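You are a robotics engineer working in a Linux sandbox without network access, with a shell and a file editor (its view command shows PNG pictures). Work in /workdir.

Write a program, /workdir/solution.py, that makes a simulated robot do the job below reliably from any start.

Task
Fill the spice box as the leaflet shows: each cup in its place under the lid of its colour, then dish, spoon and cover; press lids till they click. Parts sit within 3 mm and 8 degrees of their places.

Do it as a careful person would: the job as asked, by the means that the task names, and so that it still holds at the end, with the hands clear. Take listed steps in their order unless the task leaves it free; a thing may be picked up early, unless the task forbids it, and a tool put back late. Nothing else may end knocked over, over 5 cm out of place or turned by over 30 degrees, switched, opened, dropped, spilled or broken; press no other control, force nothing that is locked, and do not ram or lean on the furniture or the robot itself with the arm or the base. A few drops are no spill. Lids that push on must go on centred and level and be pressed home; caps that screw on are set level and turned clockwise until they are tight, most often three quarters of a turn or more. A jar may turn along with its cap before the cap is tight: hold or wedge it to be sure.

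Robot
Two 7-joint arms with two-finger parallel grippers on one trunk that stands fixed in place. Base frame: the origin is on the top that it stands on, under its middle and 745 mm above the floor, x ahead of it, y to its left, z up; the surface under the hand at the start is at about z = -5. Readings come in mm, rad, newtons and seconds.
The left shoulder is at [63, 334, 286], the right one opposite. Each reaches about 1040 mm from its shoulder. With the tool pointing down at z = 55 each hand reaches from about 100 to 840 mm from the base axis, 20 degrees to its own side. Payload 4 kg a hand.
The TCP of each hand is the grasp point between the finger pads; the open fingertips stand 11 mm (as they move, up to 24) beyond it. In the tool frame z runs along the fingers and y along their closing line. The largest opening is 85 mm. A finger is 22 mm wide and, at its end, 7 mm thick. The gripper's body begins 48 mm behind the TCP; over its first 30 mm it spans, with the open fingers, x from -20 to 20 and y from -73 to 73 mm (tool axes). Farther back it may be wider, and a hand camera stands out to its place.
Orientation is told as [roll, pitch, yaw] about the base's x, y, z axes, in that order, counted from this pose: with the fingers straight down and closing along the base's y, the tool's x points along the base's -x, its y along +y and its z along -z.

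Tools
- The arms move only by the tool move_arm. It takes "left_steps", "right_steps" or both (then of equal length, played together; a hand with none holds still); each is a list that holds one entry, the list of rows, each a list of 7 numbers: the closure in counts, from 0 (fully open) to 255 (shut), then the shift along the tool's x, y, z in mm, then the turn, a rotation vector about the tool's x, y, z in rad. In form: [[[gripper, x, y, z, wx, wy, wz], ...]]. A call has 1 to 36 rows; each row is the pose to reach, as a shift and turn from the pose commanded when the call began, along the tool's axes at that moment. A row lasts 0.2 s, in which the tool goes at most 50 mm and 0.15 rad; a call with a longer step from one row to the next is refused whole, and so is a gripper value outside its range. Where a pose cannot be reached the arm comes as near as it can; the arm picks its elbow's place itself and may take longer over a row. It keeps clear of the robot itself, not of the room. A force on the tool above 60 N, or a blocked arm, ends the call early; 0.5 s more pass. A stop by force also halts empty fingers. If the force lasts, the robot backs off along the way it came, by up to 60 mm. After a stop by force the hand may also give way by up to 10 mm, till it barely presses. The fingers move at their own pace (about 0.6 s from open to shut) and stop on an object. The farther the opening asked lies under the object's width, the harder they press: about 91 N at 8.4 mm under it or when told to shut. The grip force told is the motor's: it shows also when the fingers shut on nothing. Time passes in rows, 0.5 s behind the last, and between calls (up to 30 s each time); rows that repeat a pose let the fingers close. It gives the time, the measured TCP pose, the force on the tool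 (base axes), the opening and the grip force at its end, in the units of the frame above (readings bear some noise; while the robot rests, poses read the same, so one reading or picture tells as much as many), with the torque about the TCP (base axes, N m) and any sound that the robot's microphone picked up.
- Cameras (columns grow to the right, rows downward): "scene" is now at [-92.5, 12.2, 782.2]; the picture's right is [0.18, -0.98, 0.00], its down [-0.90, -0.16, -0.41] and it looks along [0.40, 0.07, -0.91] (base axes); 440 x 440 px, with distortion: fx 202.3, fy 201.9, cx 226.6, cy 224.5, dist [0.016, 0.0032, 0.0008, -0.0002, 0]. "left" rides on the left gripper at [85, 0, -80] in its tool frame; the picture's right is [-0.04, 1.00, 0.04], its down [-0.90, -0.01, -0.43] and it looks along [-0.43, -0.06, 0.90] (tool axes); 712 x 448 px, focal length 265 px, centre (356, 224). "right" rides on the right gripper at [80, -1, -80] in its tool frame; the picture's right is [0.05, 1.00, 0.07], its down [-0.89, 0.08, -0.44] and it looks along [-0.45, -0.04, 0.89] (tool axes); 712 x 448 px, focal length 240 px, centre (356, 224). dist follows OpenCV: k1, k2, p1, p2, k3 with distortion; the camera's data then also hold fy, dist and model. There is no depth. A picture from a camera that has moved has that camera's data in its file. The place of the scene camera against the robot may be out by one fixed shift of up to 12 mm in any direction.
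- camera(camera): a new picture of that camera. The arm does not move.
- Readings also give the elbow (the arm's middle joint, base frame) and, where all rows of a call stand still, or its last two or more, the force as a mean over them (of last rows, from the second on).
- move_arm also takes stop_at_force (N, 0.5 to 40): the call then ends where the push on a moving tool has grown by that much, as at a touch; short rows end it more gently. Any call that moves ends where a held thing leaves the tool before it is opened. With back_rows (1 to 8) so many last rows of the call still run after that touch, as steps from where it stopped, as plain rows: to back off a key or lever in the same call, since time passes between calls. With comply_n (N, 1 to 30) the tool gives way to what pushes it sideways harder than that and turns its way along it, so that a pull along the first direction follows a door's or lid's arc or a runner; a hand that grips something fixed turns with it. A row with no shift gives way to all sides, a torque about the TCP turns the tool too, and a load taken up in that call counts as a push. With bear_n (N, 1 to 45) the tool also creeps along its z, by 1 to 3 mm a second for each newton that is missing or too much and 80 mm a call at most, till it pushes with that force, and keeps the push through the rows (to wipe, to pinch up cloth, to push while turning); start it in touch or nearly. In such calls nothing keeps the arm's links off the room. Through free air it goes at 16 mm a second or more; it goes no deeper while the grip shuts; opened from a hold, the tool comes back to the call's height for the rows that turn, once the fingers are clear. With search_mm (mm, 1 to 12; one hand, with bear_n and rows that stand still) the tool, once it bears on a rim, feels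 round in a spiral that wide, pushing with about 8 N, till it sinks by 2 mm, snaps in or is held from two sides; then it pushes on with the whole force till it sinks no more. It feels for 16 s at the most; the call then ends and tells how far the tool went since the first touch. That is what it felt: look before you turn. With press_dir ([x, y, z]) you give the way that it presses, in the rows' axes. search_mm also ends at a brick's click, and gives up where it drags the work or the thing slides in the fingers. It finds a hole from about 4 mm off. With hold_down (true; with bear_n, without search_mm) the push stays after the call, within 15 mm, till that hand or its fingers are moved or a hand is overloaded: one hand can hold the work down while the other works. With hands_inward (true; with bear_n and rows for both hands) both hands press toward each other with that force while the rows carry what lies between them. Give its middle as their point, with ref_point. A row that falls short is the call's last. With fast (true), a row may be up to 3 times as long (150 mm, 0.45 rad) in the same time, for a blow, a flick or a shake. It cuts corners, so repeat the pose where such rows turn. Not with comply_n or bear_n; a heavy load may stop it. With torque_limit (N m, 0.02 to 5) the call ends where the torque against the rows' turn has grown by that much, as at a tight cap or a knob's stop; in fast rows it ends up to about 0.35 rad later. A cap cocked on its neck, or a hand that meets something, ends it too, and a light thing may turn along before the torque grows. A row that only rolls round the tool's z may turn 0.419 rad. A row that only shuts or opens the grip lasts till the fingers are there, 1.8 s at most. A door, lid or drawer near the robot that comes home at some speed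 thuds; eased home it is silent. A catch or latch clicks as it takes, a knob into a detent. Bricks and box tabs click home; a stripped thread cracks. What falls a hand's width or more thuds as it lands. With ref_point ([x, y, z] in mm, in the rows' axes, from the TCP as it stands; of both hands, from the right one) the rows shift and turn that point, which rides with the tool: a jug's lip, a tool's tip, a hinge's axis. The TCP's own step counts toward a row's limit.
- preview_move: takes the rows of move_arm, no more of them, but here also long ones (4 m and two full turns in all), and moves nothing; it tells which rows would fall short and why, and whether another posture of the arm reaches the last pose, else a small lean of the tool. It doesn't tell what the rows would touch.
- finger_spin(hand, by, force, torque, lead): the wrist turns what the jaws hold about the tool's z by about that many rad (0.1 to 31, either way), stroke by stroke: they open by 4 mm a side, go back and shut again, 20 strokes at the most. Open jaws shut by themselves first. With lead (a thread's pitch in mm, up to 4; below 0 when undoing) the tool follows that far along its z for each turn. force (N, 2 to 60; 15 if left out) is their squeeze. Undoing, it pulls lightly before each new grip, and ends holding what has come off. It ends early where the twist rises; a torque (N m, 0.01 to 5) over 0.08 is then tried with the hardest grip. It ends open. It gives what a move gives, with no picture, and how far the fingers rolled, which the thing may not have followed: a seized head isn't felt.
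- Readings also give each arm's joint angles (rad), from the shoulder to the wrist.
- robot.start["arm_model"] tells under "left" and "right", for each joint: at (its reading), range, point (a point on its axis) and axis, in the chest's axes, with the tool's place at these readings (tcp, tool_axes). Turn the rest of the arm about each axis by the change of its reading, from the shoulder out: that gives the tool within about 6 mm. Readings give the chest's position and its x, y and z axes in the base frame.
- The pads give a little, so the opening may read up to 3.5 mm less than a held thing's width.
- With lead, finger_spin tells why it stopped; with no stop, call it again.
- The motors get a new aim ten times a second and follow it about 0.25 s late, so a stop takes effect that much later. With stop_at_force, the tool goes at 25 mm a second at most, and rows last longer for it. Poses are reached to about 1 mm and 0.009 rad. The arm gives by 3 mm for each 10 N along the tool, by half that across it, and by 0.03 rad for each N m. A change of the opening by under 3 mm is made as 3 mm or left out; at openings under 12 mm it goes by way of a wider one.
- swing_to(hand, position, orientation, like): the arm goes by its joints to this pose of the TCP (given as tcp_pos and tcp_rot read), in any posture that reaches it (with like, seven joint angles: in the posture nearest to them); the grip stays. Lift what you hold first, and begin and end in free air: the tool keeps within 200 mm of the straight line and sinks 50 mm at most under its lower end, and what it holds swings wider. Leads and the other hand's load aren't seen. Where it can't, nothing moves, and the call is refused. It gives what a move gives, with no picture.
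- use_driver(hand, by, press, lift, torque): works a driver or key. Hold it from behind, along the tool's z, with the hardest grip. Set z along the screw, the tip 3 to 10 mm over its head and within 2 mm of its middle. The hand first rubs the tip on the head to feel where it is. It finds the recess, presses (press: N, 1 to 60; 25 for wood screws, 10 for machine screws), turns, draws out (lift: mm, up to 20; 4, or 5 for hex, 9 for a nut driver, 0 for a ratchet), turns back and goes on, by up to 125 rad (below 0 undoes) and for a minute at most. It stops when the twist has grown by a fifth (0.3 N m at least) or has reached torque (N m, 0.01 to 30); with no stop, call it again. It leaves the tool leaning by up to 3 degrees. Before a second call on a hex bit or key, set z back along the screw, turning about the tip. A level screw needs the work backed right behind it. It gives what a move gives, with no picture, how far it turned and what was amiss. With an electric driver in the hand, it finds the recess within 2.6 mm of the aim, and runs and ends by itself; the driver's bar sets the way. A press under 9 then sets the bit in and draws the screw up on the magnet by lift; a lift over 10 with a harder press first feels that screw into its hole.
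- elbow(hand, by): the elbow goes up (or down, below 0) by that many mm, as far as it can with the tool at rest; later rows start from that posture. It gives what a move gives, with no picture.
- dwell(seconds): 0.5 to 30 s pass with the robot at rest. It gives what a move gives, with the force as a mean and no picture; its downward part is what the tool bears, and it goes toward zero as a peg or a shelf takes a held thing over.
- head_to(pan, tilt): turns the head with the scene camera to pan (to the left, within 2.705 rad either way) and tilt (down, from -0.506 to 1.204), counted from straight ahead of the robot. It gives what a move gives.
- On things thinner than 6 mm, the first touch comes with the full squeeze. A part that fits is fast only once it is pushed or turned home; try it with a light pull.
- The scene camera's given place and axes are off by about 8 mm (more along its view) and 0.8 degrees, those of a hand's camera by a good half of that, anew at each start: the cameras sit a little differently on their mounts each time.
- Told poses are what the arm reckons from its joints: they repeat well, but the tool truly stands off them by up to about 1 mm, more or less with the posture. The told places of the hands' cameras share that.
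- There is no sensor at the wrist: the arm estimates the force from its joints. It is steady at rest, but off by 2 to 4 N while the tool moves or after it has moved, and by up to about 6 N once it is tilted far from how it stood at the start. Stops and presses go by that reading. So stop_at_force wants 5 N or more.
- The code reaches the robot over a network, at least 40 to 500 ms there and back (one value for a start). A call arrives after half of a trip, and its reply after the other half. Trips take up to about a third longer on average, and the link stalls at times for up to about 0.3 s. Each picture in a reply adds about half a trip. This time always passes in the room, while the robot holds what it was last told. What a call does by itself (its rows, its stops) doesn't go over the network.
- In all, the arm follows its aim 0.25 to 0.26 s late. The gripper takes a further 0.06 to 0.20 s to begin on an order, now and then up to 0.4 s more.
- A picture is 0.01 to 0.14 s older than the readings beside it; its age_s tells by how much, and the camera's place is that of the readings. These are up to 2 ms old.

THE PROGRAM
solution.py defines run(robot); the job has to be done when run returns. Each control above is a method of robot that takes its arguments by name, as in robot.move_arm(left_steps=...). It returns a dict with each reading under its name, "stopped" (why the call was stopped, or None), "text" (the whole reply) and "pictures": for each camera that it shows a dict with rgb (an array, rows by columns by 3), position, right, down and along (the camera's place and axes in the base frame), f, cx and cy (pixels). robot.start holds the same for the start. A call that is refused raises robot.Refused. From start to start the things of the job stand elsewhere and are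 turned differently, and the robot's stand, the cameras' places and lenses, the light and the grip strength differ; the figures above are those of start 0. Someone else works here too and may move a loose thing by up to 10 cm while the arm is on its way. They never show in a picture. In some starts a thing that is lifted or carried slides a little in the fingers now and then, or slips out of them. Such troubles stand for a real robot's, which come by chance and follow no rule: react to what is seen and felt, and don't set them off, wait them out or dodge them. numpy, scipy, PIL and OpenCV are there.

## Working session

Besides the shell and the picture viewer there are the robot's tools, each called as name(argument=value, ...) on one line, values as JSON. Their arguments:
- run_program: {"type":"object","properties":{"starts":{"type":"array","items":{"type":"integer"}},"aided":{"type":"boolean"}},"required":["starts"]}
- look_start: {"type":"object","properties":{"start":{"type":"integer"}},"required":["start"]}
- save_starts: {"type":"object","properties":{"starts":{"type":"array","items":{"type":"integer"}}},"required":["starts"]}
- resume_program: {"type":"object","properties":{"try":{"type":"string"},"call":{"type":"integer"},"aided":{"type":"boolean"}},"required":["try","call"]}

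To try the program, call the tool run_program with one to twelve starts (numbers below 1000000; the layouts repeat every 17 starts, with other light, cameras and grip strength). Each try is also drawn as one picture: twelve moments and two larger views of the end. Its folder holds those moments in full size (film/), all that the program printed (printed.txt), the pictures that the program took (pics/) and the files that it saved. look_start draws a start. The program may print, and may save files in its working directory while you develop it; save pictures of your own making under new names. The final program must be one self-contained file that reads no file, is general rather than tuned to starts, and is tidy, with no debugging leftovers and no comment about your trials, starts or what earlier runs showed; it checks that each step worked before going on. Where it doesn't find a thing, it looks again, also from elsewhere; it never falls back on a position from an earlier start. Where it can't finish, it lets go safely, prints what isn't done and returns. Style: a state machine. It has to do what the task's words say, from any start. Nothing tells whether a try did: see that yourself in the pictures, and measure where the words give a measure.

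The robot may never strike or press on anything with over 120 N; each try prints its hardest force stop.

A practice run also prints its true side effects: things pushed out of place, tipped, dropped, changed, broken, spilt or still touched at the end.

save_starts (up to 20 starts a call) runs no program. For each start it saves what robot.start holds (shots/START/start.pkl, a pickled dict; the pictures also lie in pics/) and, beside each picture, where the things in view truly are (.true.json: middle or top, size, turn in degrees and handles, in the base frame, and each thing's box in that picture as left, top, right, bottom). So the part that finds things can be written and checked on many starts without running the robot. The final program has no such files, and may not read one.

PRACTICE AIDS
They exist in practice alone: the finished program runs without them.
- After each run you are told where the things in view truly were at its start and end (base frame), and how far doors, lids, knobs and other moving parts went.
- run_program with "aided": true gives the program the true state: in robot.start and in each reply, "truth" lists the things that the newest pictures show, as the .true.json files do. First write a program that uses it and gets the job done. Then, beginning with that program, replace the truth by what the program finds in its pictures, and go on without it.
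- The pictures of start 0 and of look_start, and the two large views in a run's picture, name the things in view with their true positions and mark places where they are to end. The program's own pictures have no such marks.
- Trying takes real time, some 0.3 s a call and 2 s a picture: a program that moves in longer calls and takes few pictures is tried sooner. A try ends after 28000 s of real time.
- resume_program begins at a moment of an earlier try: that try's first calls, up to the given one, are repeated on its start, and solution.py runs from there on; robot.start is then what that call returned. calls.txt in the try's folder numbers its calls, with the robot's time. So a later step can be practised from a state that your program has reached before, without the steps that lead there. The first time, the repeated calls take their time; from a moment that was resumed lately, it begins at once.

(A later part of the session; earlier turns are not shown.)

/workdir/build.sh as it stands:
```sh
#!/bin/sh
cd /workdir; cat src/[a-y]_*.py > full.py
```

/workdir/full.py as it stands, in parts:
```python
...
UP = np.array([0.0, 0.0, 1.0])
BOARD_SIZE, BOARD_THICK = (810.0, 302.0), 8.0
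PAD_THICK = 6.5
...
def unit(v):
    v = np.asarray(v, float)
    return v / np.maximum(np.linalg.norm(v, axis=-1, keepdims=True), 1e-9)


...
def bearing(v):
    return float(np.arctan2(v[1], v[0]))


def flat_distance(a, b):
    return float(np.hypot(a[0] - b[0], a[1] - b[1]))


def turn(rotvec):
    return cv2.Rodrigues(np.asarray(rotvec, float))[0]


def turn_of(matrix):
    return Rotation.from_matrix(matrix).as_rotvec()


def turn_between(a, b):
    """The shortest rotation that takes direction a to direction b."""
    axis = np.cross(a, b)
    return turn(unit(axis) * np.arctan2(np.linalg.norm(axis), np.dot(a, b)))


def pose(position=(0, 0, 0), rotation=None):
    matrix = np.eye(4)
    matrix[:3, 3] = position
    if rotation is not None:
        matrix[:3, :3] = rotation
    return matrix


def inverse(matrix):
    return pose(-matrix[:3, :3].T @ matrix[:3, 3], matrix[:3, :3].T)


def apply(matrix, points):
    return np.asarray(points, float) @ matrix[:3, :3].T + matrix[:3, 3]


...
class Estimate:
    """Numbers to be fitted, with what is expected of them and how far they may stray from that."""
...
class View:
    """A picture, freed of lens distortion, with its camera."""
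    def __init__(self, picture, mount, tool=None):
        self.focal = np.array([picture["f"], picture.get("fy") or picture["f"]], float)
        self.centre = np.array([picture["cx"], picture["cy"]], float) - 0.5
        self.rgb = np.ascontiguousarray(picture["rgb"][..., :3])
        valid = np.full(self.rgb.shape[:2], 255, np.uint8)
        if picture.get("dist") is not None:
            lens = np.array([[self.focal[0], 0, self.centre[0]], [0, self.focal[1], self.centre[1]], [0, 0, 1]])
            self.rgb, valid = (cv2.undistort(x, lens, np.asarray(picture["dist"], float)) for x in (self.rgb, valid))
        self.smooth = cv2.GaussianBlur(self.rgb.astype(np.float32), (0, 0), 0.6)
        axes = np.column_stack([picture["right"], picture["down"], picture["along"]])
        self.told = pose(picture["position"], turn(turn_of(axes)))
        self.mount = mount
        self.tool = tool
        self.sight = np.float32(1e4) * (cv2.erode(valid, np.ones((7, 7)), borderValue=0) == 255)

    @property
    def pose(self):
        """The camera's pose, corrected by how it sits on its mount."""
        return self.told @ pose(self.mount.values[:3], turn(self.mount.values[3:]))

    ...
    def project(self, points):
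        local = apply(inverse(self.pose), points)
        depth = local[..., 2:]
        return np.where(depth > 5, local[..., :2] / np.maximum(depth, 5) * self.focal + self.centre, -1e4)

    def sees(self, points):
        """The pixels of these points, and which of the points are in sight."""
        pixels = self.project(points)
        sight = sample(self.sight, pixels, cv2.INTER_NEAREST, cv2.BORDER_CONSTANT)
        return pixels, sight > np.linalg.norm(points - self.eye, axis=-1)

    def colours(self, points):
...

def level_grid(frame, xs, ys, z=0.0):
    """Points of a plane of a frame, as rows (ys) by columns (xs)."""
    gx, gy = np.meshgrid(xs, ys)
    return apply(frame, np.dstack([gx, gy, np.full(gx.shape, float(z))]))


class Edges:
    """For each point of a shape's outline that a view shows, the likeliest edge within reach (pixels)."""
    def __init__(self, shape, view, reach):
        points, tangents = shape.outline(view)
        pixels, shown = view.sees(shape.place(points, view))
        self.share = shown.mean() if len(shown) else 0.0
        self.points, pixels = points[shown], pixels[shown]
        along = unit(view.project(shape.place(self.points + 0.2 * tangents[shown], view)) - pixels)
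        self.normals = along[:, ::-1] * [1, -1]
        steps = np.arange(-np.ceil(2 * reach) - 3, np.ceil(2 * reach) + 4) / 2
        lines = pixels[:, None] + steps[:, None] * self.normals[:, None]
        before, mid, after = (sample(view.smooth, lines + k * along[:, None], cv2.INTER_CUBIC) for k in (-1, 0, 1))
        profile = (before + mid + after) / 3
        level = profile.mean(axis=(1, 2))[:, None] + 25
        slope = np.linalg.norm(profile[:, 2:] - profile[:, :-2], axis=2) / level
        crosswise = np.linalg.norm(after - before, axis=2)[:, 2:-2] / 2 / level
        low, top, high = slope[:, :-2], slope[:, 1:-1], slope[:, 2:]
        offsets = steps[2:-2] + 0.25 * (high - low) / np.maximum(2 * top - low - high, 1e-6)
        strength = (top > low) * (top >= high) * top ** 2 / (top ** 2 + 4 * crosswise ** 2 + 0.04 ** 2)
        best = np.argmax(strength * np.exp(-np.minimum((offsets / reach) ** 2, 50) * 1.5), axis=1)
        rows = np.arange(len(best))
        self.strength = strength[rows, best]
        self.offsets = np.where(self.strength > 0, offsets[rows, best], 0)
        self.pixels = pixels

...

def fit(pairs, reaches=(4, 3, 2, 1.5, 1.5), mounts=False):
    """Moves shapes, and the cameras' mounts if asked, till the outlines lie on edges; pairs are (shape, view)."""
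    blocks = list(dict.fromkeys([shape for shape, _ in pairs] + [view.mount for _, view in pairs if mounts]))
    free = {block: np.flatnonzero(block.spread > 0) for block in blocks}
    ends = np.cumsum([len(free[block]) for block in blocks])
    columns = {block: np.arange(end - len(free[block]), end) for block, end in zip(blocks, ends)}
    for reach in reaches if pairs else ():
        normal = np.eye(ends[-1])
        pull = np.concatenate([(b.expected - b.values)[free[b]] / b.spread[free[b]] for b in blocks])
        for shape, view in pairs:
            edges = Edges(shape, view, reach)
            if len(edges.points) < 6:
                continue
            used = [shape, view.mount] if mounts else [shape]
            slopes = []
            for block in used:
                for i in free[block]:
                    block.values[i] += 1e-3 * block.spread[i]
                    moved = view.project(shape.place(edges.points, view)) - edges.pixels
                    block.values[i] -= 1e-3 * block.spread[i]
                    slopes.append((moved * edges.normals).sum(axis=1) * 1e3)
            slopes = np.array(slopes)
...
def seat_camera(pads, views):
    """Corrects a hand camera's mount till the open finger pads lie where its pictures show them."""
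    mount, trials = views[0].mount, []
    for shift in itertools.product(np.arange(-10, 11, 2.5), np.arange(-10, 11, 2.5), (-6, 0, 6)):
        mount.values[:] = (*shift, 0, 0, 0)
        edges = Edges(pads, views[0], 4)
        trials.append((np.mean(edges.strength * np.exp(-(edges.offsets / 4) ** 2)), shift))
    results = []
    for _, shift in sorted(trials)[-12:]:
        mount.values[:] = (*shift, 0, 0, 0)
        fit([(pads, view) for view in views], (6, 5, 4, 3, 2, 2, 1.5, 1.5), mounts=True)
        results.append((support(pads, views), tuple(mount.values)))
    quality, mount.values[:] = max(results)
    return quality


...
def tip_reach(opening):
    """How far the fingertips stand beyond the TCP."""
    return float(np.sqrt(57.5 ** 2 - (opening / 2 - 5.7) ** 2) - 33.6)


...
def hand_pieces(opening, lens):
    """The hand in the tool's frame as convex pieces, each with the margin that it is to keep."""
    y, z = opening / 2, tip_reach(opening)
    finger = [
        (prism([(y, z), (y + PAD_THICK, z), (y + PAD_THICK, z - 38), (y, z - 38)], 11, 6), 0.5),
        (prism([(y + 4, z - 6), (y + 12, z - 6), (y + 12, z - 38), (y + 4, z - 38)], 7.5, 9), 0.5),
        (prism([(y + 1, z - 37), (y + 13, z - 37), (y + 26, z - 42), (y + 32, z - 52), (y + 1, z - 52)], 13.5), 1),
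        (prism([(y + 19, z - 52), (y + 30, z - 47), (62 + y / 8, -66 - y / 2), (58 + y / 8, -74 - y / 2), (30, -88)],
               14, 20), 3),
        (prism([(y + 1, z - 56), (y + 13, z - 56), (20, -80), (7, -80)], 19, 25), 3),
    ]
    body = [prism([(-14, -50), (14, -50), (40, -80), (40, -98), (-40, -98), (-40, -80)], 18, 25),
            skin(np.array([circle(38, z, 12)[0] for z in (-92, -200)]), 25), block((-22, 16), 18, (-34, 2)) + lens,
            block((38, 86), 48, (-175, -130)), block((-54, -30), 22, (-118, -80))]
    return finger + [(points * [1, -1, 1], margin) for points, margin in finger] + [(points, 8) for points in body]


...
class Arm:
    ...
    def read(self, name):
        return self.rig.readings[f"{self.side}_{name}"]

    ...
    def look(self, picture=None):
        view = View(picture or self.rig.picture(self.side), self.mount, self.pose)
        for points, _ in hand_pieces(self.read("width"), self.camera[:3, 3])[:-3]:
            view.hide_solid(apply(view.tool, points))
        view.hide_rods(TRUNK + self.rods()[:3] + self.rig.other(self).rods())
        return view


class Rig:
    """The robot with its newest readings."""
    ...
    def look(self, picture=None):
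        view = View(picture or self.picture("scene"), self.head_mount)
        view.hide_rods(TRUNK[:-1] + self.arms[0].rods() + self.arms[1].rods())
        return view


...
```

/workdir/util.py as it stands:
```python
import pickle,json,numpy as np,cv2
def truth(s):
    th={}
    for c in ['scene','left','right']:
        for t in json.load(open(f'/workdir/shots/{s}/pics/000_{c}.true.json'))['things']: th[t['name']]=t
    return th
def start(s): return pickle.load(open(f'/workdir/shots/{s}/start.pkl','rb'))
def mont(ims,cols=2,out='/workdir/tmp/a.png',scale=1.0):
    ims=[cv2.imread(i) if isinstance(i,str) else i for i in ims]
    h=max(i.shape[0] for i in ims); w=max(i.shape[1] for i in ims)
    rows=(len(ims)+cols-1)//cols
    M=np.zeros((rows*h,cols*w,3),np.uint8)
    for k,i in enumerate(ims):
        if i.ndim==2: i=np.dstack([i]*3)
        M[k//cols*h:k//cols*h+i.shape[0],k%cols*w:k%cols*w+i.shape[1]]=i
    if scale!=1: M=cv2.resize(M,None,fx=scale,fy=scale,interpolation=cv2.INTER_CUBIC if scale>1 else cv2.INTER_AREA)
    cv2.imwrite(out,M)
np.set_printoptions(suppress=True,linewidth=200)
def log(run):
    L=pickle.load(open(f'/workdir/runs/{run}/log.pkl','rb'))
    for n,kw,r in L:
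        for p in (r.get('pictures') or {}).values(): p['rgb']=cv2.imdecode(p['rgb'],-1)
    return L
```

run_program(starts=[0,1,5,8,13,33], aided=true)

```text
start 0: the program ran to its end; ended at 78 s after 51 calls; force stops 0; side effects: none; picture: runs/014_start0/film.png
truly, at the start (base frame, mm): spice tin middle [398.0, 21.0, 35.0], turned -91.0 degrees; yellow turmeric cup middle [165.0, 290.0, 11.0], turned -86.0 degrees; red chilli cup middle [426.0, 461.0, 17.0], turned 118.0 degrees; green coriander cup middle [117.0, 193.0, 11.0], turned -115.0 degrees; white ginger cup middle [498.0, 371.0, 18.0], turned -107.0 degrees; blue mustard cup middle [255.0, 152.0, 18.0], turned -2.0 degrees; orange cumin cup middle [368.0, 372.0, 18.0], turned -27.0 degrees; black pepper cup middle [253.0, 405.0, 18.0], turned 49.0 degrees; inner dish middle [423.0, 242.0, 11.0], turned -28.0 degrees; brass spice spoon middle [266.0, 64.0, 8.0], turned -93.0 degrees; yellow cup lid middle [311.0, -324.0, 12.0], turned 177.0 degrees; red cup lid middle [554.0, -286.0, 4.0], turned 50.0 degrees; green cup lid middle [175.0, -98.0, 9.0], turned 85.0 degrees; white cup lid middle [100.0, -203.0, 4.0], turned 148.0 degrees; blue cup lid middle [199.0, -292.0, 12.0], turned -107.0 degrees; orange cup lid middle [379.0, -283.0, 12.0], turned -77.0 degrees
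truly, at the end (base frame, mm): spice tin middle [398.0, 21.0, 35.0], turned -91.0 degrees; yellow turmeric cup middle [165.0, 290.0, 11.0], turned -86.0 degrees; red chilli cup middle [426.0, 461.0, 17.0], turned 118.0 degrees; green coriander cup middle [117.0, 193.0, 11.0], turned -115.0 degrees; white ginger cup middle [498.0, 371.0, 18.0], turned -107.0 degrees; blue mustard cup middle [255.0, 152.0, 18.0], turned -2.0 degrees; orange cumin cup middle [368.0, 372.0, 18.0], turned -27.0 degrees; black pepper cup middle [253.0, 405.0, 18.0], turned 49.0 degrees; inner dish middle [423.0, 242.0, 11.0], turned -28.0 degrees; yellow cup lid middle [311.0, -324.0, 12.0], turned 177.0 degrees; red cup lid middle [554.0, -286.0, 4.0], turned 50.0 degrees; white cup lid middle [100.0, -203.0, 4.0], turned 148.0 degrees; orange cup lid middle [379.0, -283.0, 12.0], turned -77.0 degrees; black cup lid middle [264.0, -34.0, 12.0], turned -11.0 degrees; spice tin cover middle [387.0, -155.0, 16.0], turned -69.0 degrees; spice box leaflet middle [625.0, 28.0, 128.0], turned -95.0 degrees
['l', 'l', 'l', 'l', 'l', 'r', 'r', 'r', 'r', 'r', 'r'] 74.8

start 1: the program ran to its end; ended at 99 s after 56 calls; force stops 0; side effects: none; picture: runs/014_start1/film.png
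truly, at the start (base frame, mm): spice tin middle [367.0, 121.0, 45.0], turned 98.0 degrees; yellow turmeric cup middle [264.0, 229.0, 26.0], turned 17.0 degrees; red chilli cup middle [436.0, 537.0, 23.0], turned 80.0 degrees; green coriander cup middle [170.0, 340.0, 18.0], turned -148.0 degrees; white ginger cup middle [240.0, 292.0, 26.0], turned 173.0 degrees; blue mustard cup middle [343.0, 462.0, 26.0], turned 60.0 degrees; orange cumin cup middle [123.0, 443.0, 18.0], turned -56.0 degrees; black pepper cup middle [525.0, 493.0, 24.0], turned -54.0 degrees; inner dish middle [398.0, 327.0, 16.0], turned 101.0 degrees; brass spice spoon middle [227.0, 131.0, 13.0], turned -96.0 degrees; yellow cup lid middle [236.0, -28.0, 18.0], turned 14.0 degrees; red cup lid middle [503.0, -234.0, 17.0], turned -124.0 degrees; green cup lid middle [401.0, -231.0, 18.0], turned -114.0 degrees; white cup lid middle [203.0, -194.0, 18.0], turned -175.0 degrees; blue cup lid middle [319.0, -283.0, 15.0], turned 82.0 degrees; orange cup lid middle [143.0, -3.0, 11.0], turned -54.0 degrees
truly, at the end (base frame, mm): spice tin middle [367.0, 121.0, 45.0], turned 98.0 degrees; red chilli cup middle [436.0, 537.0, 23.0], turned 80.0 degrees; blue mustard cup middle [343.0, 462.0, 26.0], turned 60.0 degrees; orange cumin cup middle [123.0, 443.0, 18.0], turned -56.0 degrees; black pepper cup middle [525.0, 493.0, 24.0], turned -54.0 degrees; inner dish middle [398.0, 327.0, 16.0], turned 101.0 degrees; yellow cup lid middle [236.0, -28.0, 18.0], turned 14.0 degrees; red cup lid middle [503.0, -234.0, 17.0], turned -124.0 degrees; green cup lid middle [401.0, -231.0, 18.0], turned -114.0 degrees; blue cup lid middle [319.0, -283.0, 15.0], turned 82.0 degrees; black cup lid middle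 [120.0, -126.0, 11.0], turned -117.0 degrees; spice tin cover middle [396.0, -86.0, 23.0], turned 101.0 degrees; spice box leaflet middle [627.0, 133.0, 132.0], turned -92.0 degrees; red tray middle [241.0, -579.0, 10.0], turned -86.0 degrees; yellow towel middle [26.0, -540.0, 20.0], its own corners [[47.0, -650.0, 1.0], [97.0, -595.0, 14.0], [-27.0, -414.0, 1.0], [54.0, -615.0, 43.0]], 18% lying open
['l', 'l', 'l', 'l', 'l', 'l', 'r', 'r', 'r', 'r', 'l'] 96.0

start 5: the program ran to its end; ended at 102 s after 52 calls; force stops 0; side effects: none; picture: runs/014_start5/film.png
truly, at the start (base frame, mm): spice tin middle [389.0, -46.0, 38.0], turned -90.0 degrees; yellow turmeric cup middle [404.0, 285.0, 18.0], turned -70.0 degrees; red chilli cup middle [198.0, 324.0, 18.0], turned -159.0 degrees; green coriander cup middle [130.0, 34.0, 11.0], turned -2.0 degrees; white ginger cup middle [388.0, 364.0, 18.0], turned 69.0 degrees; blue mustard cup middle [267.0, 336.0, 18.0], turned 33.0 degrees; orange cumin cup middle [117.0, 209.0, 11.0], turned -78.0 degrees; black pepper cup middle [262.0, -80.0, 18.0], turned 75.0 degrees; inner dish middle [354.0, 143.0, 9.0], turned -42.0 degrees; brass spice spoon middle [125.0, -223.0, -2.0], turned -18.0 degrees; yellow cup lid middle [361.0, -424.0, 11.0], turned 128.0 degrees; red cup lid middle [653.0, -437.0, 3.0], turned 144.0 degrees; green cup lid middle [259.0, -149.0, 11.0], turned 104.0 degrees; white cup lid middle [183.0, -398.0, 3.0], turned 120.0 degrees; blue cup lid middle [267.0, -241.0, 11.0], turned -130.0 degrees; orange cup lid middle [450.0, -404.0, 11.0], turned -153.0 degrees
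truly, at the end (base frame, mm): spice tin middle [389.0, -46.0, 38.0], turned -90.0 degrees; yellow turmeric cup middle [404.0, 285.0, 18.0], turned -70.0 degrees; red chilli cup middle [198.0, 324.0, 18.0], turned -159.0 degrees; green coriander cup middle [130.0, 34.0, 11.0], turned -2.0 degrees; white ginger cup middle [388.0, 364.0, 18.0], turned 69.0 degrees; blue mustard cup middle [267.0, 336.0, 18.0], turned 33.0 degrees; orange cumin cup middle [117.0, 209.0, 11.0], turned -78.0 degrees; black pepper cup middle [262.0, -80.0, 18.0], turned 75.0 degrees; inner dish middle [354.0, 143.0, 9.0], turned -42.0 degrees; brass spice spoon middle [125.0, -223.0, -2.0], turned -18.0 degrees; red cup lid middle [653.0, -437.0, 3.0], turned 144.0 degrees; green cup lid middle [259.0, -149.0, 11.0], turned 104.0 degrees; white cup lid middle [183.0, -398.0, 3.0], turned 120.0 degrees; blue cup lid middle [267.0, -241.0, 11.0], turned -130.0 degrees; orange cup lid middle [450.0, -404.0, 11.0], turned -153.0 degrees; black cup lid middle [169.0, -304.0, 3.0], turned 59.0 degrees
['l', 'l', 'l', 'l', 'r', 'r', 'r', 'r', 'r', 'r', 'r'] 96.2

start 8: the program ran to its end; ended at 107 s after 59 calls; force stops 0; side effects: none; picture: runs/014_start8/film.png
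truly, at the start (base frame, mm): spice tin middle [411.0, 93.0, 38.0], turned -96.0 degrees; yellow turmeric cup middle [188.0, 340.0, 20.0], turned -17.0 degrees; red chilli cup middle [464.0, 533.0, 16.0], turned -31.0 degrees; green coriander cup middle [135.0, 200.0, 12.0], turned 160.0 degrees; white ginger cup middle [227.0, 160.0, 20.0], turned -102.0 degrees; blue mustard cup middle [339.0, 420.0, 20.0], turned -82.0 degrees; orange cumin cup middle [232.0, 441.0, 20.0], turned -171.0 degrees; black pepper cup middle [546.0, 433.0, 12.0], turned -143.0 degrees; inner dish middle [382.0, 299.0, 11.0], turned -89.0 degrees; brass spice spoon middle [255.0, 55.0, 8.0], turned 32.0 degrees; yellow cup lid middle [274.0, -56.0, 13.0], turned -125.0 degrees; red cup lid middle [555.0, -225.0, 10.0], turned -173.0 degrees; green cup lid middle [356.0, -255.0, 13.0], turned -29.0 degrees; white cup lid middle [184.0, -137.0, 5.0], turned -127.0 degrees; blue cup lid middle [445.0, -303.0, 13.0], turned 170.0 degrees; orange cup lid middle [169.0, -40.0, 5.0], turned 59.0 degrees
truly, at the end (base frame, mm): spice tin middle [411.0, 93.0, 38.0], turned -96.0 degrees; red chilli cup middle [464.0, 533.0, 16.0], turned -31.0 degrees; white ginger cup middle [227.0, 160.0, 20.0], turned -102.0 degrees; black pepper cup middle [546.0, 433.0, 12.0], turned -143.0 degrees; inner dish middle [382.0, 299.0, 11.0], turned -89.0 degrees; brass spice spoon middle [255.0, 55.0, 8.0], turned 32.0 degrees; yellow cup lid middle [274.0, -56.0, 13.0], turned -125.0 degrees; red cup lid middle [555.0, -225.0, 10.0], turned -173.0 degrees; green cup lid middle [356.0, -255.0, 13.0], turned -29.0 degrees; blue cup lid middle [445.0, -303.0, 13.0], turned 170.0 degrees; black cup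 lid middle [117.0, -226.0, 5.0], turned -166.0 degrees; spice tin cover middle [417.0, -89.0, 17.0], turned -21.0 degrees; spice box leaflet middle [628.0, 128.0, 127.0], turned -82.0 degrees; yellow towel middle [118.0, -613.0, 15.0], its own corners [[153.0, -719.0, -4.0], [196.0, -658.0, 9.0], [49.0, -494.0, -4.0], [156.0, -683.0, 38.0]], 18% lying open; red tray middle [391.0, -631.0, 5.0], turned -79.0 degrees; spice box board middle [361.0, 93.0, -1.0], turned -84.0 degrees
['l', 'l', 'l', 'l', 'l', 'r', 'r', 'r', 'r', 'r', 'l'] 102.6

start 13: the program ran to its end; ended at 84 s after 50 calls; force stops 0; side effects: none; picture: runs/014_start13/film.png
truly, at the start (base frame, mm): spice tin middle [392.0, -47.0, 38.0], turned -89.0 degrees; yellow turmeric cup middle [202.0, 382.0, 11.0], turned -21.0 degrees; red chilli cup middle [320.0, 378.0, 15.0], turned -124.0 degrees; green coriander cup middle [186.0, 147.0, 16.0], turned 139.0 degrees; white ginger cup middle [333.0, 307.0, 19.0], turned -76.0 degrees; blue mustard cup middle [237.0, 35.0, 19.0], turned -178.0 degrees; orange cumin cup middle [183.0, 261.0, 16.0], turned 98.0 degrees; black pepper cup middle [475.0, 373.0, 18.0], turned -85.0 degrees; inner dish middle [376.0, 152.0, 10.0], turned -145.0 degrees; brass spice spoon middle [245.0, -46.0, 7.0], turned -104.0 degrees; yellow cup lid middle [380.0, -485.0, 4.0], turned 24.0 degrees; red cup lid middle [593.0, -278.0, 4.0], turned 178.0 degrees; green cup lid middle [143.0, -173.0, 4.0], turned -17.0 degrees; white cup lid middle [226.0, -378.0, 10.0], turned 57.0 degrees; blue cup lid middle [266.0, -178.0, 12.0], turned -13.0 degrees; orange cup lid middle [343.0, -392.0, 12.0], turned 68.0 degrees
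truly, at the end (base frame, mm): spice tin middle [392.0, -47.0, 38.0], turned -89.0 degrees; yellow turmeric cup middle [202.0, 382.0, 11.0], turned -21.0 degrees; red chilli cup middle [320.0, 378.0, 15.0], turned -124.0 degrees; green coriander cup middle [186.0, 147.0, 16.0], turned 139.0 degrees; white ginger cup middle [333.0, 307.0, 19.0], turned -76.0 degrees; blue mustard cup middle [237.0, 35.0, 19.0], turned -178.0 degrees; orange cumin cup middle [183.0, 261.0, 16.0], turned 98.0 degrees; black pepper cup middle [475.0, 373.0, 18.0], turned -85.0 degrees; inner dish middle [376.0, 152.0, 10.0], turned -145.0 degrees; brass spice spoon middle [245.0, -46.0, 7.0], turned -104.0 degrees; yellow cup lid middle [380.0, -485.0, 4.0], turned 24.0 degrees; red cup lid middle [593.0, -278.0, 4.0], turned 178.0 degrees; green cup lid middle [143.0, -173.0, 4.0], turned -17.0 degrees; white cup lid middle [226.0, -378.0, 10.0], turned 57.0 degrees; blue cup lid middle [266.0, -178.0, 12.0], turned -13.0 degrees; orange cup lid middle [343.0, -392.0, 12.0], turned 68.0 degrees
['l', 'l', 'l', 'l', 'l', 'r', 'r', 'r', 'r', 'r', 'r'] 80.2

start 33: the program ran to its end; ended at 92 s after 50 calls; force stops 0; side effects: none; picture: runs/014_start33/film.png
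truly, at the start (base frame, mm): spice tin middle [462.0, 220.0, 37.0], turned -44.0 degrees; yellow turmeric cup middle [331.0, 529.0, 10.0], turned 114.0 degrees; red chilli cup middle [619.0, 521.0, 18.0], turned 160.0 degrees; green coriander cup middle [700.0, 531.0, 18.0], turned -41.0 degrees; white ginger cup middle [488.0, 513.0, 18.0], turned -78.0 degrees; blue mustard cup middle [398.0, 403.0, 18.0], turned -39.0 degrees; orange cumin cup middle [441.0, 676.0, 10.0], turned 137.0 degrees; black pepper cup middle [803.0, 421.0, 14.0], turned 145.0 degrees; inner dish middle [577.0, 383.0, 9.0], turned 85.0 degrees; brass spice spoon middle [346.0, 339.0, 6.0], turned 33.0 degrees; yellow cup lid middle [236.0, 227.0, 11.0], turned 129.0 degrees; red cup lid middle [424.0, -95.0, 3.0], turned -70.0 degrees; green cup lid middle [103.0, 75.0, 11.0], turned 83.0 degrees; white cup lid middle [283.0, 278.0, 11.0], turned 71.0 degrees; blue cup lid middle [114.0, -42.0, 3.0], turned 151.0 degrees; orange cup lid middle [165.0, 50.0, 11.0], turned -45.0 degrees
truly, at the end (base frame, mm): spice tin middle [462.0, 220.0, 37.0], turned -44.0 degrees; yellow turmeric cup middle [331.0, 529.0, 10.0], turned 114.0 degrees; red chilli cup middle [619.0, 521.0, 18.0], turned 160.0 degrees; green coriander cup middle [700.0, 531.0, 18.0], turned -41.0 degrees; white ginger cup middle [488.0, 513.0, 18.0], turned -78.0 degrees; blue mustard cup middle [398.0, 403.0, 18.0], turned -39.0 degrees; orange cumin cup middle [441.0, 676.0, 10.0], turned 137.0 degrees; black pepper cup middle [803.0, 421.0, 14.0], turned 145.0 degrees; inner dish middle [577.0, 383.0, 9.0], turned 85.0 degrees; brass spice spoon middle [346.0, 339.0, 6.0], turned 33.0 degrees; yellow cup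 lid middle [236.0, 227.0, 11.0], turned 129.0 degrees; red cup lid middle [424.0, -95.0, 3.0], turned -70.0 degrees; orange cup lid middle [165.0, 50.0, 11.0], turned -45.0 degrees; black cup lid middle [126.0, 241.0, 3.0], turned 177.0 degrees; spice tin cover middle [306.0, 95.0, 16.0], turned -170.0 degrees; spice box leaflet middle [656.0, 119.0, 125.0], turned -134.0 degrees
['l', 'l', 'l', 'l', 'l', 'l', 'l', 'r', 'r', 'r', 'r'] 86.7
```

```bash
cd /workdir && python - <<'E'
s=open('src/c_vision.py').read()
s=s.replace("""        points, tangents = shape.outline(view)
        pixels, shown = view.sees(shape.place(points, view))
        self.share = shown.mean() if len(shown) else 0.0
        self.points, pixels = points[shown], pixels[shown]
        along = unit(view.project(shape.place(self.points + 0.2 * tangents[shown], view)) - pixels)
""","""        curve = shape.outline(view)
        pixels, shown = view.sees(shape.place(curve[:, :3], view))
        self.share = shown.mean()
        curve, pixels = curve[shown], pixels[shown]
        self.points = curve[:, :3]
        along = unit(view.project(shape.place(self.points + 0.2 * curve[:, 3:6], view)) - pixels)
""")
s=s.replace("""        slope = np.linalg.norm(profile[:, 2:] - profile[:, :-2], axis=2) / level
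""","""        change = profile[:, 2:] - profile[:, :-2]
        slope = np.linalg.norm(change, axis=2) / level
""")
s=s.replace("""        best = np.argmax(""","""        strength *= change.sum(axis=2)[:, 1:-1] * curve[:, 6:] >= 0
        best = np.argmax(""")
s=s.replace('''def fit(pairs, reaches=(4, 3, 2, 1.5, 1.5), mounts=False):
    """Moves shapes, and the cameras' mounts if asked, till the outlines lie on edges; pairs are (shape, view)."""
    blocks = list(dict.fromkeys([shape for shape, _ in pairs] + [view.mount for _, view in pairs if mounts]))
''','''def fit(pairs, reaches=(4, 3, 2, 1.5, 1.5), shared=()):
    """Adjusts shapes, and any estimates that they share, till their outlines lie on edges; pairs are (shape, view)."""
    blocks = list(dict.fromkeys([shape for shape, _ in pairs] + list(shared)))
''')
s=s.replace("used = [shape, view.mount] if mounts else [shape]","used = [shape, *shared]")
s=s.replace('''        return pixels, sight > np.linalg.norm(points - self.eye, axis=-1)
''','''        shown = sight > np.linalg.norm(points - self.eye, axis=-1)
        for screen in self.screens:
            shown &= ~screen.hides(points, self.eye)
        return pixels, shown
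''')
s=s.replace('''        self.tool = tool
''','''        self.tool = tool
        self.screens = []
''')
s=s.replace('''def level_grid(''','''def grain(image):
    """The direction of a picture's edges as the cosine and sine of twice their normal's angle; weak edges fade."""
    tone = np.log(image + 25)
    gx, gy = cv2.Sobel(tone, cv2.CV_32F, 1, 0) / 8, cv2.Sobel(tone, cv2.CV_32F, 0, 1) / 8
    xx, yy, xy = (np.sum(product, axis=2) for product in (gx * gx, gy * gy, gx * gy))
    return np.dstack([xx - yy, 2 * xy]) / (xx + yy + 0.05 ** 2)[..., None]


def level_grid(''')
open('src/c_vision.py','w').write(s)
s=open('src/e_find.py').read()
s=s.replace("mounts=True","[mount]")
open('src/e_find.py','w').write(s)
s=open('src/f_body.py').read()
s=s.replace("circle(38, z, 12)[0]","circle(38, z, 12)[:, :3]")
open('src/f_body.py','w').write(s)
E
cat > src/d_shapes.py <<'E'


# ---------------------------------------------------------------- shapes
# A curve has a row for each of its points: the point, its tangent, and a sign that tells
# whether the picture is brighter (1) or darker (-1) on its left as seen from above, or either (0).

def circle(radius, z=0.0, count=48, sign=0, x=0.0):
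    angles = np.arange(count) * 2 * np.pi / count
    c, s, o = np.cos(angles), np.sin(angles), np.zeros(count)
    return np.column_stack([x + radius * c, radius * s, o + z, -s, c, o, o + sign])


def line(a, b, count, sign=0):
    a, b = np.asarray(a, float), np.asarray(b, float)
    return np.array([[*(a + (k + 0.5) / count * (b - a)), *unit(b - a), sign] for k in range(count)])


def rectangle(half_x, half_y, count, sign=0):
    corners = [(half_x, half_y, 0), (-half_x, half_y, 0), (-half_x, -half_y, 0), (half_x, -half_y, 0)]
    return np.concatenate([line(corners[i - 1], corners[i], count, sign) for i in range(4)])


def faces(curve, eye):
    """Where the wall that stands on a curve turns its outside to the eye."""
    return np.sum(np.cross(curve[:, 3:6], UP) * (eye - curve[:, :3]), axis=1) > 0


def silhouette(curve, depth, eye):
    """The outline of a slab with this top edge: its foot on the near side, its top on the far side."""
    return curve - np.outer(faces(curve, eye), [0, 0, depth, 0, 0, 0, 0])


class Board(Estimate):
    """The board's top: x, y, z, the bearing toward the leaflet, its depth and its length."""

    def __init__(self, x, y, facing):
        super().__init__([x, y, 3, facing, BOARD_SIZE[1], BOARD_SIZE[0]], [20, 20, 0, 0.05, 10, 25])

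    @property
    def frame(self):
        return pose(self.values[:3], turn(UP * self.values[3]))

    def outline(self, view):
        return rectangle(150, 400, 40, 1)

    def place(self, points, view=None):
        return apply(self.frame, points * [self.values[4] / 300, self.values[5] / 800, 1])

    def inset(self, point):
        """How far a point lies inside the board's edge."""
        return float(np.min(self.values[4:] / 2 - np.abs(apply(inverse(self.frame), point)[:2])))


class Pads(Estimate):
    """The edges of the open finger pads, which tell how a camera sits on its hand."""

    def __init__(self, opening):
        super().__init__([], [])
        y, z = opening / 2, tip_reach(opening)
        edges = np.concatenate([line((11, y, z), (11, y + PAD_THICK, z), 5), line((10, y, z), (-10, y, z), 14),
                                line((-11, y, z - 1), (-11, y, z - 36), 20),
                                line((11, y + PAD_THICK, z - 1), (11, y + PAD_THICK, z - 36), 16)])
        self.edges = np.concatenate([edges, edges * [1, -1, 1, 1, -1, 1, 1]])

    def outline(self, view):
        return self.edges

    def place(self, points, view):
        return apply(view.tool, points)


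class Part(Estimate):
    """A part of the set: x, y, z of the middle of its widest circle, its two tilts and its bearing.

    RADIUS is that circle's, FOOT and TOP are how far the part reaches below and above it.
    """
    RADIUS = FOOT = TOP = 0.0
    SPREAD = (10, 10, 5, 0.15, 0.15, 0)

    def __init__(self, size, place=(0, 0, 0), yaw=0.0, colour=None):
        super().__init__([*place, 0, 0, yaw], self.SPREAD)
        self.size, self.colour = size, colour

    @property
    def name(self):
        return " ".join(filter(None, [self.colour, type(self).__name__.lower()]))

    @property
    def scale(self):
        return self.size.values[0]

    @property
    def centre(self):
        return self.values[:3].copy()

    @property
    def frame(self):
        return pose(self.values[:3], turn([*self.values[3:5], 0]) @ turn(UP * self.values[5]))

    @frame.setter
    def frame(self, matrix):
        lean = turn_between(UP, matrix[:3, 2])
        self.values[:] = (*matrix[:3, 3], *turn_of(lean)[:2], bearing(lean.T @ matrix[:3, 0]))
        self.expected = self.values.copy()

    def place(self, points, view=None):
        return apply(self.frame, np.asarray(points) * self.scale)

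    def local(self, points):
        return apply(inverse(self.frame), points) / self.scale

    def outline(self, view):
        return np.concatenate(self.curves(self.local(view.eye)))

    def curves(self, eye):
        raise NotImplementedError

    def crossing(self, points, eye):
        """For points under the widest circle: how far from the axis their lines of sight pass through its plane."""
        points, eye = self.local(points), self.local(eye)
        under = points[..., 2] < -0.5
        share = np.where(under, points[..., 2] / np.minimum(points[..., 2] - eye[2], -1), 0)
        return points, under, np.linalg.norm((points + share[..., None] * (eye - points))[..., :2], axis=-1)

    def hides(self, points, eye):
        local, _, radius = self.crossing(points, eye)
        return (local[..., 2] < -self.FOOT - 1) & (radius < self.RADIUS + 2)


class Tin(Part):
    RADIUS, FOOT, INNER, FLOOR = 81.0, 70.0, 78.5, 66.7
    SPREAD = (10, 10, 5, 0, 0, 0)

    def curves(self, eye):
        return [circle(self.RADIUS, 0, 90), circle(self.INNER, 0, 90), circle(self.INNER, -self.FLOOR, 30)]

    def hides(self, points, eye):
        local, under, radius = self.crossing(points, eye)
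        inside = np.linalg.norm(local[..., :2], axis=-1) < self.RADIUS
        return under & np.where(inside, radius > self.INNER - 2, radius < self.RADIUS + 2)


class Dish(Part):
    RADIUS, FOOT, INNER, FLOOR, POST = 81.0, 17.0, 74.0, 13.0, 6.0

    def curves(self, eye):
        return [silhouette(circle(self.RADIUS, 0, 90), 2, eye), circle(self.INNER, 0, 90), circle(self.POST, 0, 12)]


class Cover(Part):
    RADIUS, FOOT, TOP, KNOB = 85.0, 13.0, 16.0, 12.0

    def curves(self, eye):
        return [circle(self.RADIUS, 0, 120), silhouette(circle(self.KNOB, self.TOP, 30, -1), self.TOP, eye)]


class Cup(Part):
    RADIUS, FOOT, INNER, SPICE = 25.0, 34.0, 22.5, 8.0

    def curves(self, eye):
        foot = circle(self.RADIUS, -self.FOOT, 40)
        return [circle(self.RADIUS, 0, 40, 1), circle(self.INNER, 0, 40, -1), foot[faces(foot, eye * [0.4, 0.4, 1])]]


class Lid(Part):
    RADIUS, FOOT, TOP, KNOB, DISC = 25.0, 8.0, 12.0, 7.5, 3.0

    def curves(self, eye):
        return [silhouette(circle(self.RADIUS, 0, 56), self.DISC, eye), circle(self.KNOB, self.TOP, 20)]


class Spoon(Part):
    """Its frame lies in the middle of the ring's top, with x toward the bowl."""
    RADIUS, FOOT, TOP, HOLE, BOWL, LENGTH, HANDLE = 11.0, 4.0, 6.4, 7.0, 13.5, 56.5, 4.0
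    SPREAD = (10, 10, 5, 0.15, 0.15, 0.3)

    def curves(self, eye):
        ring, bowl = circle(self.RADIUS, 0, 28), circle(self.BOWL, 0, 32, x=self.LENGTH)
        start, end = self.RADIUS + 1, self.LENGTH - self.BOWL - 1
        return [ring[ring[:, 0] < 9], circle(self.HOLE, 0, 20), bowl[bowl[:, 0] > end + 3],
                line((start, -self.HANDLE, 0), (end, -self.HANDLE, 0), 12),
                line((end, self.HANDLE, 0), (start, self.HANDLE, 0), 12)]
E
cat >> util.py <<'E'
RUNS=['013_start4','013_start6','013_start7','013_start14','013_start20','014_start0','014_start1','014_start5','014_start8','014_start13','014_start33']
def load(run,F):
    import types
    L=log(run); rig=F.Rig(types.SimpleNamespace(start=L[0][2])); T={}; views=[]; pads=[]
    for a in rig.arms:
        v=F.View(L[0][2]['pictures'][a.side],a.mount,a.pose); P=F.Pads(a.read('width')); F.seat_camera(P,[v]); pads.append((P,v))
    end=False
    for n,kw,r in L:
        if 'left_tcp_pos' in r: rig.readings=r
        for t in r.get('truth') or []: T[t['name']]=t
        end|=n=='head_to'
        for a in rig.arms:
            if a.side in (r.get('pictures') or {}) and not end: views.append(a.look(r['pictures'][a.side]))
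    return L,rig,views,pads,T
def short(n):
    w=n.split()
    if w[-1] in('cup','lid'): return w[0]+' '+w[-1]
    return w[-1]
def crop(F,v,shape,size=260,pad=1.25,draw=True):
    c=shape.outline(v); px,sh=v.sees(shape.place(c[:,:3],v)); lo,hi=px.min(0),px.max(0); m=(lo+hi)/2; k=size/(pad*(hi-lo).max())
    im=cv2.warpAffine(v.rgb[...,::-1],np.array([[k,0,size/2-k*m[0]],[0,k,size/2-k*m[1]]]),(size,size),flags=cv2.INTER_CUBIC)
    if draw:
        for p in px[sh]: cv2.circle(im,tuple(np.round((p-m)*k+size/2).astype(int)),1,(255,0,255),-1)
    return im
E
cat > t5.py <<'E'
from util import *
import full as F
from full import *
ims=[];OFF={}
for run in RUNS:
    L,rig,views,pads,T=load(run,F)
    s=T['spice tin']['size'][0]/162; size=Estimate([s],[.03]); parts=[]
    for n,t in T.items():
        K={'cup':Cup,'lid':Lid,'tin':Tin,'dish':Dish,'cover':Cover}.get(n.split()[-1])
        if K and t['tilt']==0:
            p=K(size,(*t['centre'][:2],t['foot_top_z'][0]+K.FOOT*s)); p.true=p.centre; p.spread[3:]=0; parts.append(p)
    pairs=[(p,v) for p in parts for v in views if Edges(p,v,1).share>.7 and np.linalg.norm(p.centre-v.eye)<480]
    m0=[a.mount.values.copy() for a in rig.arms]
    fit(pairs+pads*5,(5,4,3,3,2,2,1.5,1.5,1.5),[size]+[a.mount for a in rig.arms])
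    E=np.array([p.centre-p.true for p in parts])
    print(run,round(s,3),size.values.round(3),E.mean(0).round(1),E.std(0).round(1),[((a.mount.values)*[1,1,1,57,57,57]).round(1) for a,m in zip(rig.arms,m0)])
    for p,v in pairs:
        e=Edges(p,v,1.5); mm=np.linalg.norm(p.centre-v.eye)/v.focal[0]
        for q,o,w in zip(e.points,e.offsets,e.strength): OFF.setdefault((p.name,round(np.hypot(*q[:2]),1),round(q[2])),[]).append((-o*mm,w))
    if run in RUNS[::4]:
        for K in (Tin,Dish,Cover,Cup,Lid):
            p,v=min([(p,v) for p,v in pairs if type(p) is K and flat_distance(p.centre,v.eye)>110],key=lambda pv:np.linalg.norm(pv[0].centre-pv[1].eye)); ims.append(crop(F,v,p,380,1.15))
for k,v in OFF.items():
    v=np.array(v); print(k,len(v),'strength',v[:,1].mean().round(2),'off',np.percentile(v[v[:,1]>.5,0],[25,50,75]).round(2))
mont(ims,5)
E
sh build.sh; python t5.py
```

```text
013_start4 0.951 [0.952] [-0.6  0.3 -0. ] [0.5 0.7 1.5] [array([3.6, 5.3, 4.4, 0.3, 0.4, 0.1]), array([ -1.2,   2. , -10.5,   0.1,  -0.3,   0. ])]
013_start6 0.957 [0.961] [-0.   0.4 -0.4] [1.3 1.8 1.7] [array([-3.6,  1.9,  0.1,  0.2,  0. ,  0.3]), array([-6.9,  7.3, -0.9, -0.1, -0.2,  0.1])]
013_start7 1.074 [1.073] [ 0.3 -0.2 -0. ] [0.5 0.3 0.8] [array([-0.4,  2.5,  3.3,  0.3,  0.1, -0.3]), array([-0.3, -3. ,  1.8,  0.2,  0. , -0.3])]
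013_start14 1.031 [1.033] [ 0.7 -0.3 -0.5] [0.3 0.4 0.8] [array([-0.5,  1.2, -8.6,  0.3, -0.3, -0.1]), array([ 1.9,  5. ,  3.5,  0.1,  0.3, -0.2])]
013_start20 1.068 [1.071] [-0.2 -0.4  0.1] [0.4 0.4 0.9] [array([-3.5,  3.7, -0.4, -0.2,  0.4, -0.1]), array([-2.3, -2.3,  0.5, -0.1,  0.1,  0.1])]
014_start0 0.932 [0.931] [-0.7 -0.5  0.7] [0.7 1.1 1.5] [array([-0.1,  2.2,  5.4,  0.3,  0.2, -0.7]), array([ -0.6,   0. , -12.1,  -0. ,  -0.2,  -0.2])]
014_start1 1.068 [1.068] [ 0.1  0.2 -0.6] [0.2 0.3 0.9] [array([ 0.3,  5.9, -2.2,  0.2,  0.1, -0.1]), array([-0. , -0.4, -5.2,  0.4,  0.1,  0.2])]
014_start5 1.08 [1.083] [ 0.   0.7 -1.7] [0.7 1.1 1. ] [array([ 2.4, -2.7, -2. ,  0.3,  0.5,  0. ]), array([ -0.5,   5.6, -11. ,   0.1,  -0.1,   0.2])]
014_start8 1.012 [1.013] [-0.7  0.6 -0. ] [0.5 0.3 1.3] [array([ 3.1,  3.6,  6. , -0.5,  0.4,  0.1]), array([ 0.3, -0.9,  2. , -0.4,  0.4,  0.1])]
014_start13 1.049 [1.05] [-0.   0.7 -0.6] [0.5 0.6 1.1] [array([ 2.5, -0.5, -2.3,  0.3,  0. , -0.5]), array([ 1.2,  5. ,  1.2,  0.5, -0.2, -0.2])]
014_start33 1.049 [1.048] [ 0.  -1.  -0.5] [0.4 0.4 0.8] [array([-4.9, -2.1,  1.1, -0.1, -0.1, -0.1]), array([-0.3, -2. ,  1. ,  0.1,  0.2, -0.4])]
('tin', np.float64(81.0), 0) 6022 strength 0.84 off [-0.5   0.01  0.39]
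('tin', np.float64(78.5), 0) 6048 strength 0.84 off [-0.17  0.17  0.61]
('tin', np.float64(78.5), -67) 2071 strength 0.65 off [-0.03  0.52  1.06]
('cup', np.float64(25.0), 0) 9655 strength 0.85 off [-0.09  0.24  0.68]
('cup', np.float64(22.5), 0) 9706 strength 0.91 off [-0.49 -0.07  0.29]
('cup', np.float64(25.0), -34) 3498 strength 0.81 off [-1.64 -1.08 -0.62]
('dish', np.float64(81.0), 0) 3455 strength 0.91 off [-0.47 -0.1   0.18]
('dish', np.float64(74.0), 0) 5263 strength 0.83 off [0.25 0.67 1.04]
('dish', np.float64(6.0), 0) 689 strength 0.5 off [-1.58 -0.5   0.7 ]
('dish', np.float64(81.0), -2) 1768 strength 0.91 off [-0.57 -0.14  0.19]
('lid', np.float64(25.0), 0) 8323 strength 0.89 off [-0.45 -0.13  0.12]
('lid', np.float64(25.0), -3) 6764 strength 0.87 off [-1.13 -0.49  0.04]
('lid', np.float64(7.5), 12) 5480 strength 0.71 off [-1.43 -0.69  0.11]
('cover', np.float64(85.0), 0) 6585 strength 0.85 off [-1.09 -0.31  0.26]
('cover', np.float64(12.0), 0) 820 strength 0.83 off [-2.33 -1.8  -1.19]
('cover', np.float64(12.0), 16) 909 strength 0.91 off [-0.5  -0.05  0.47]
```

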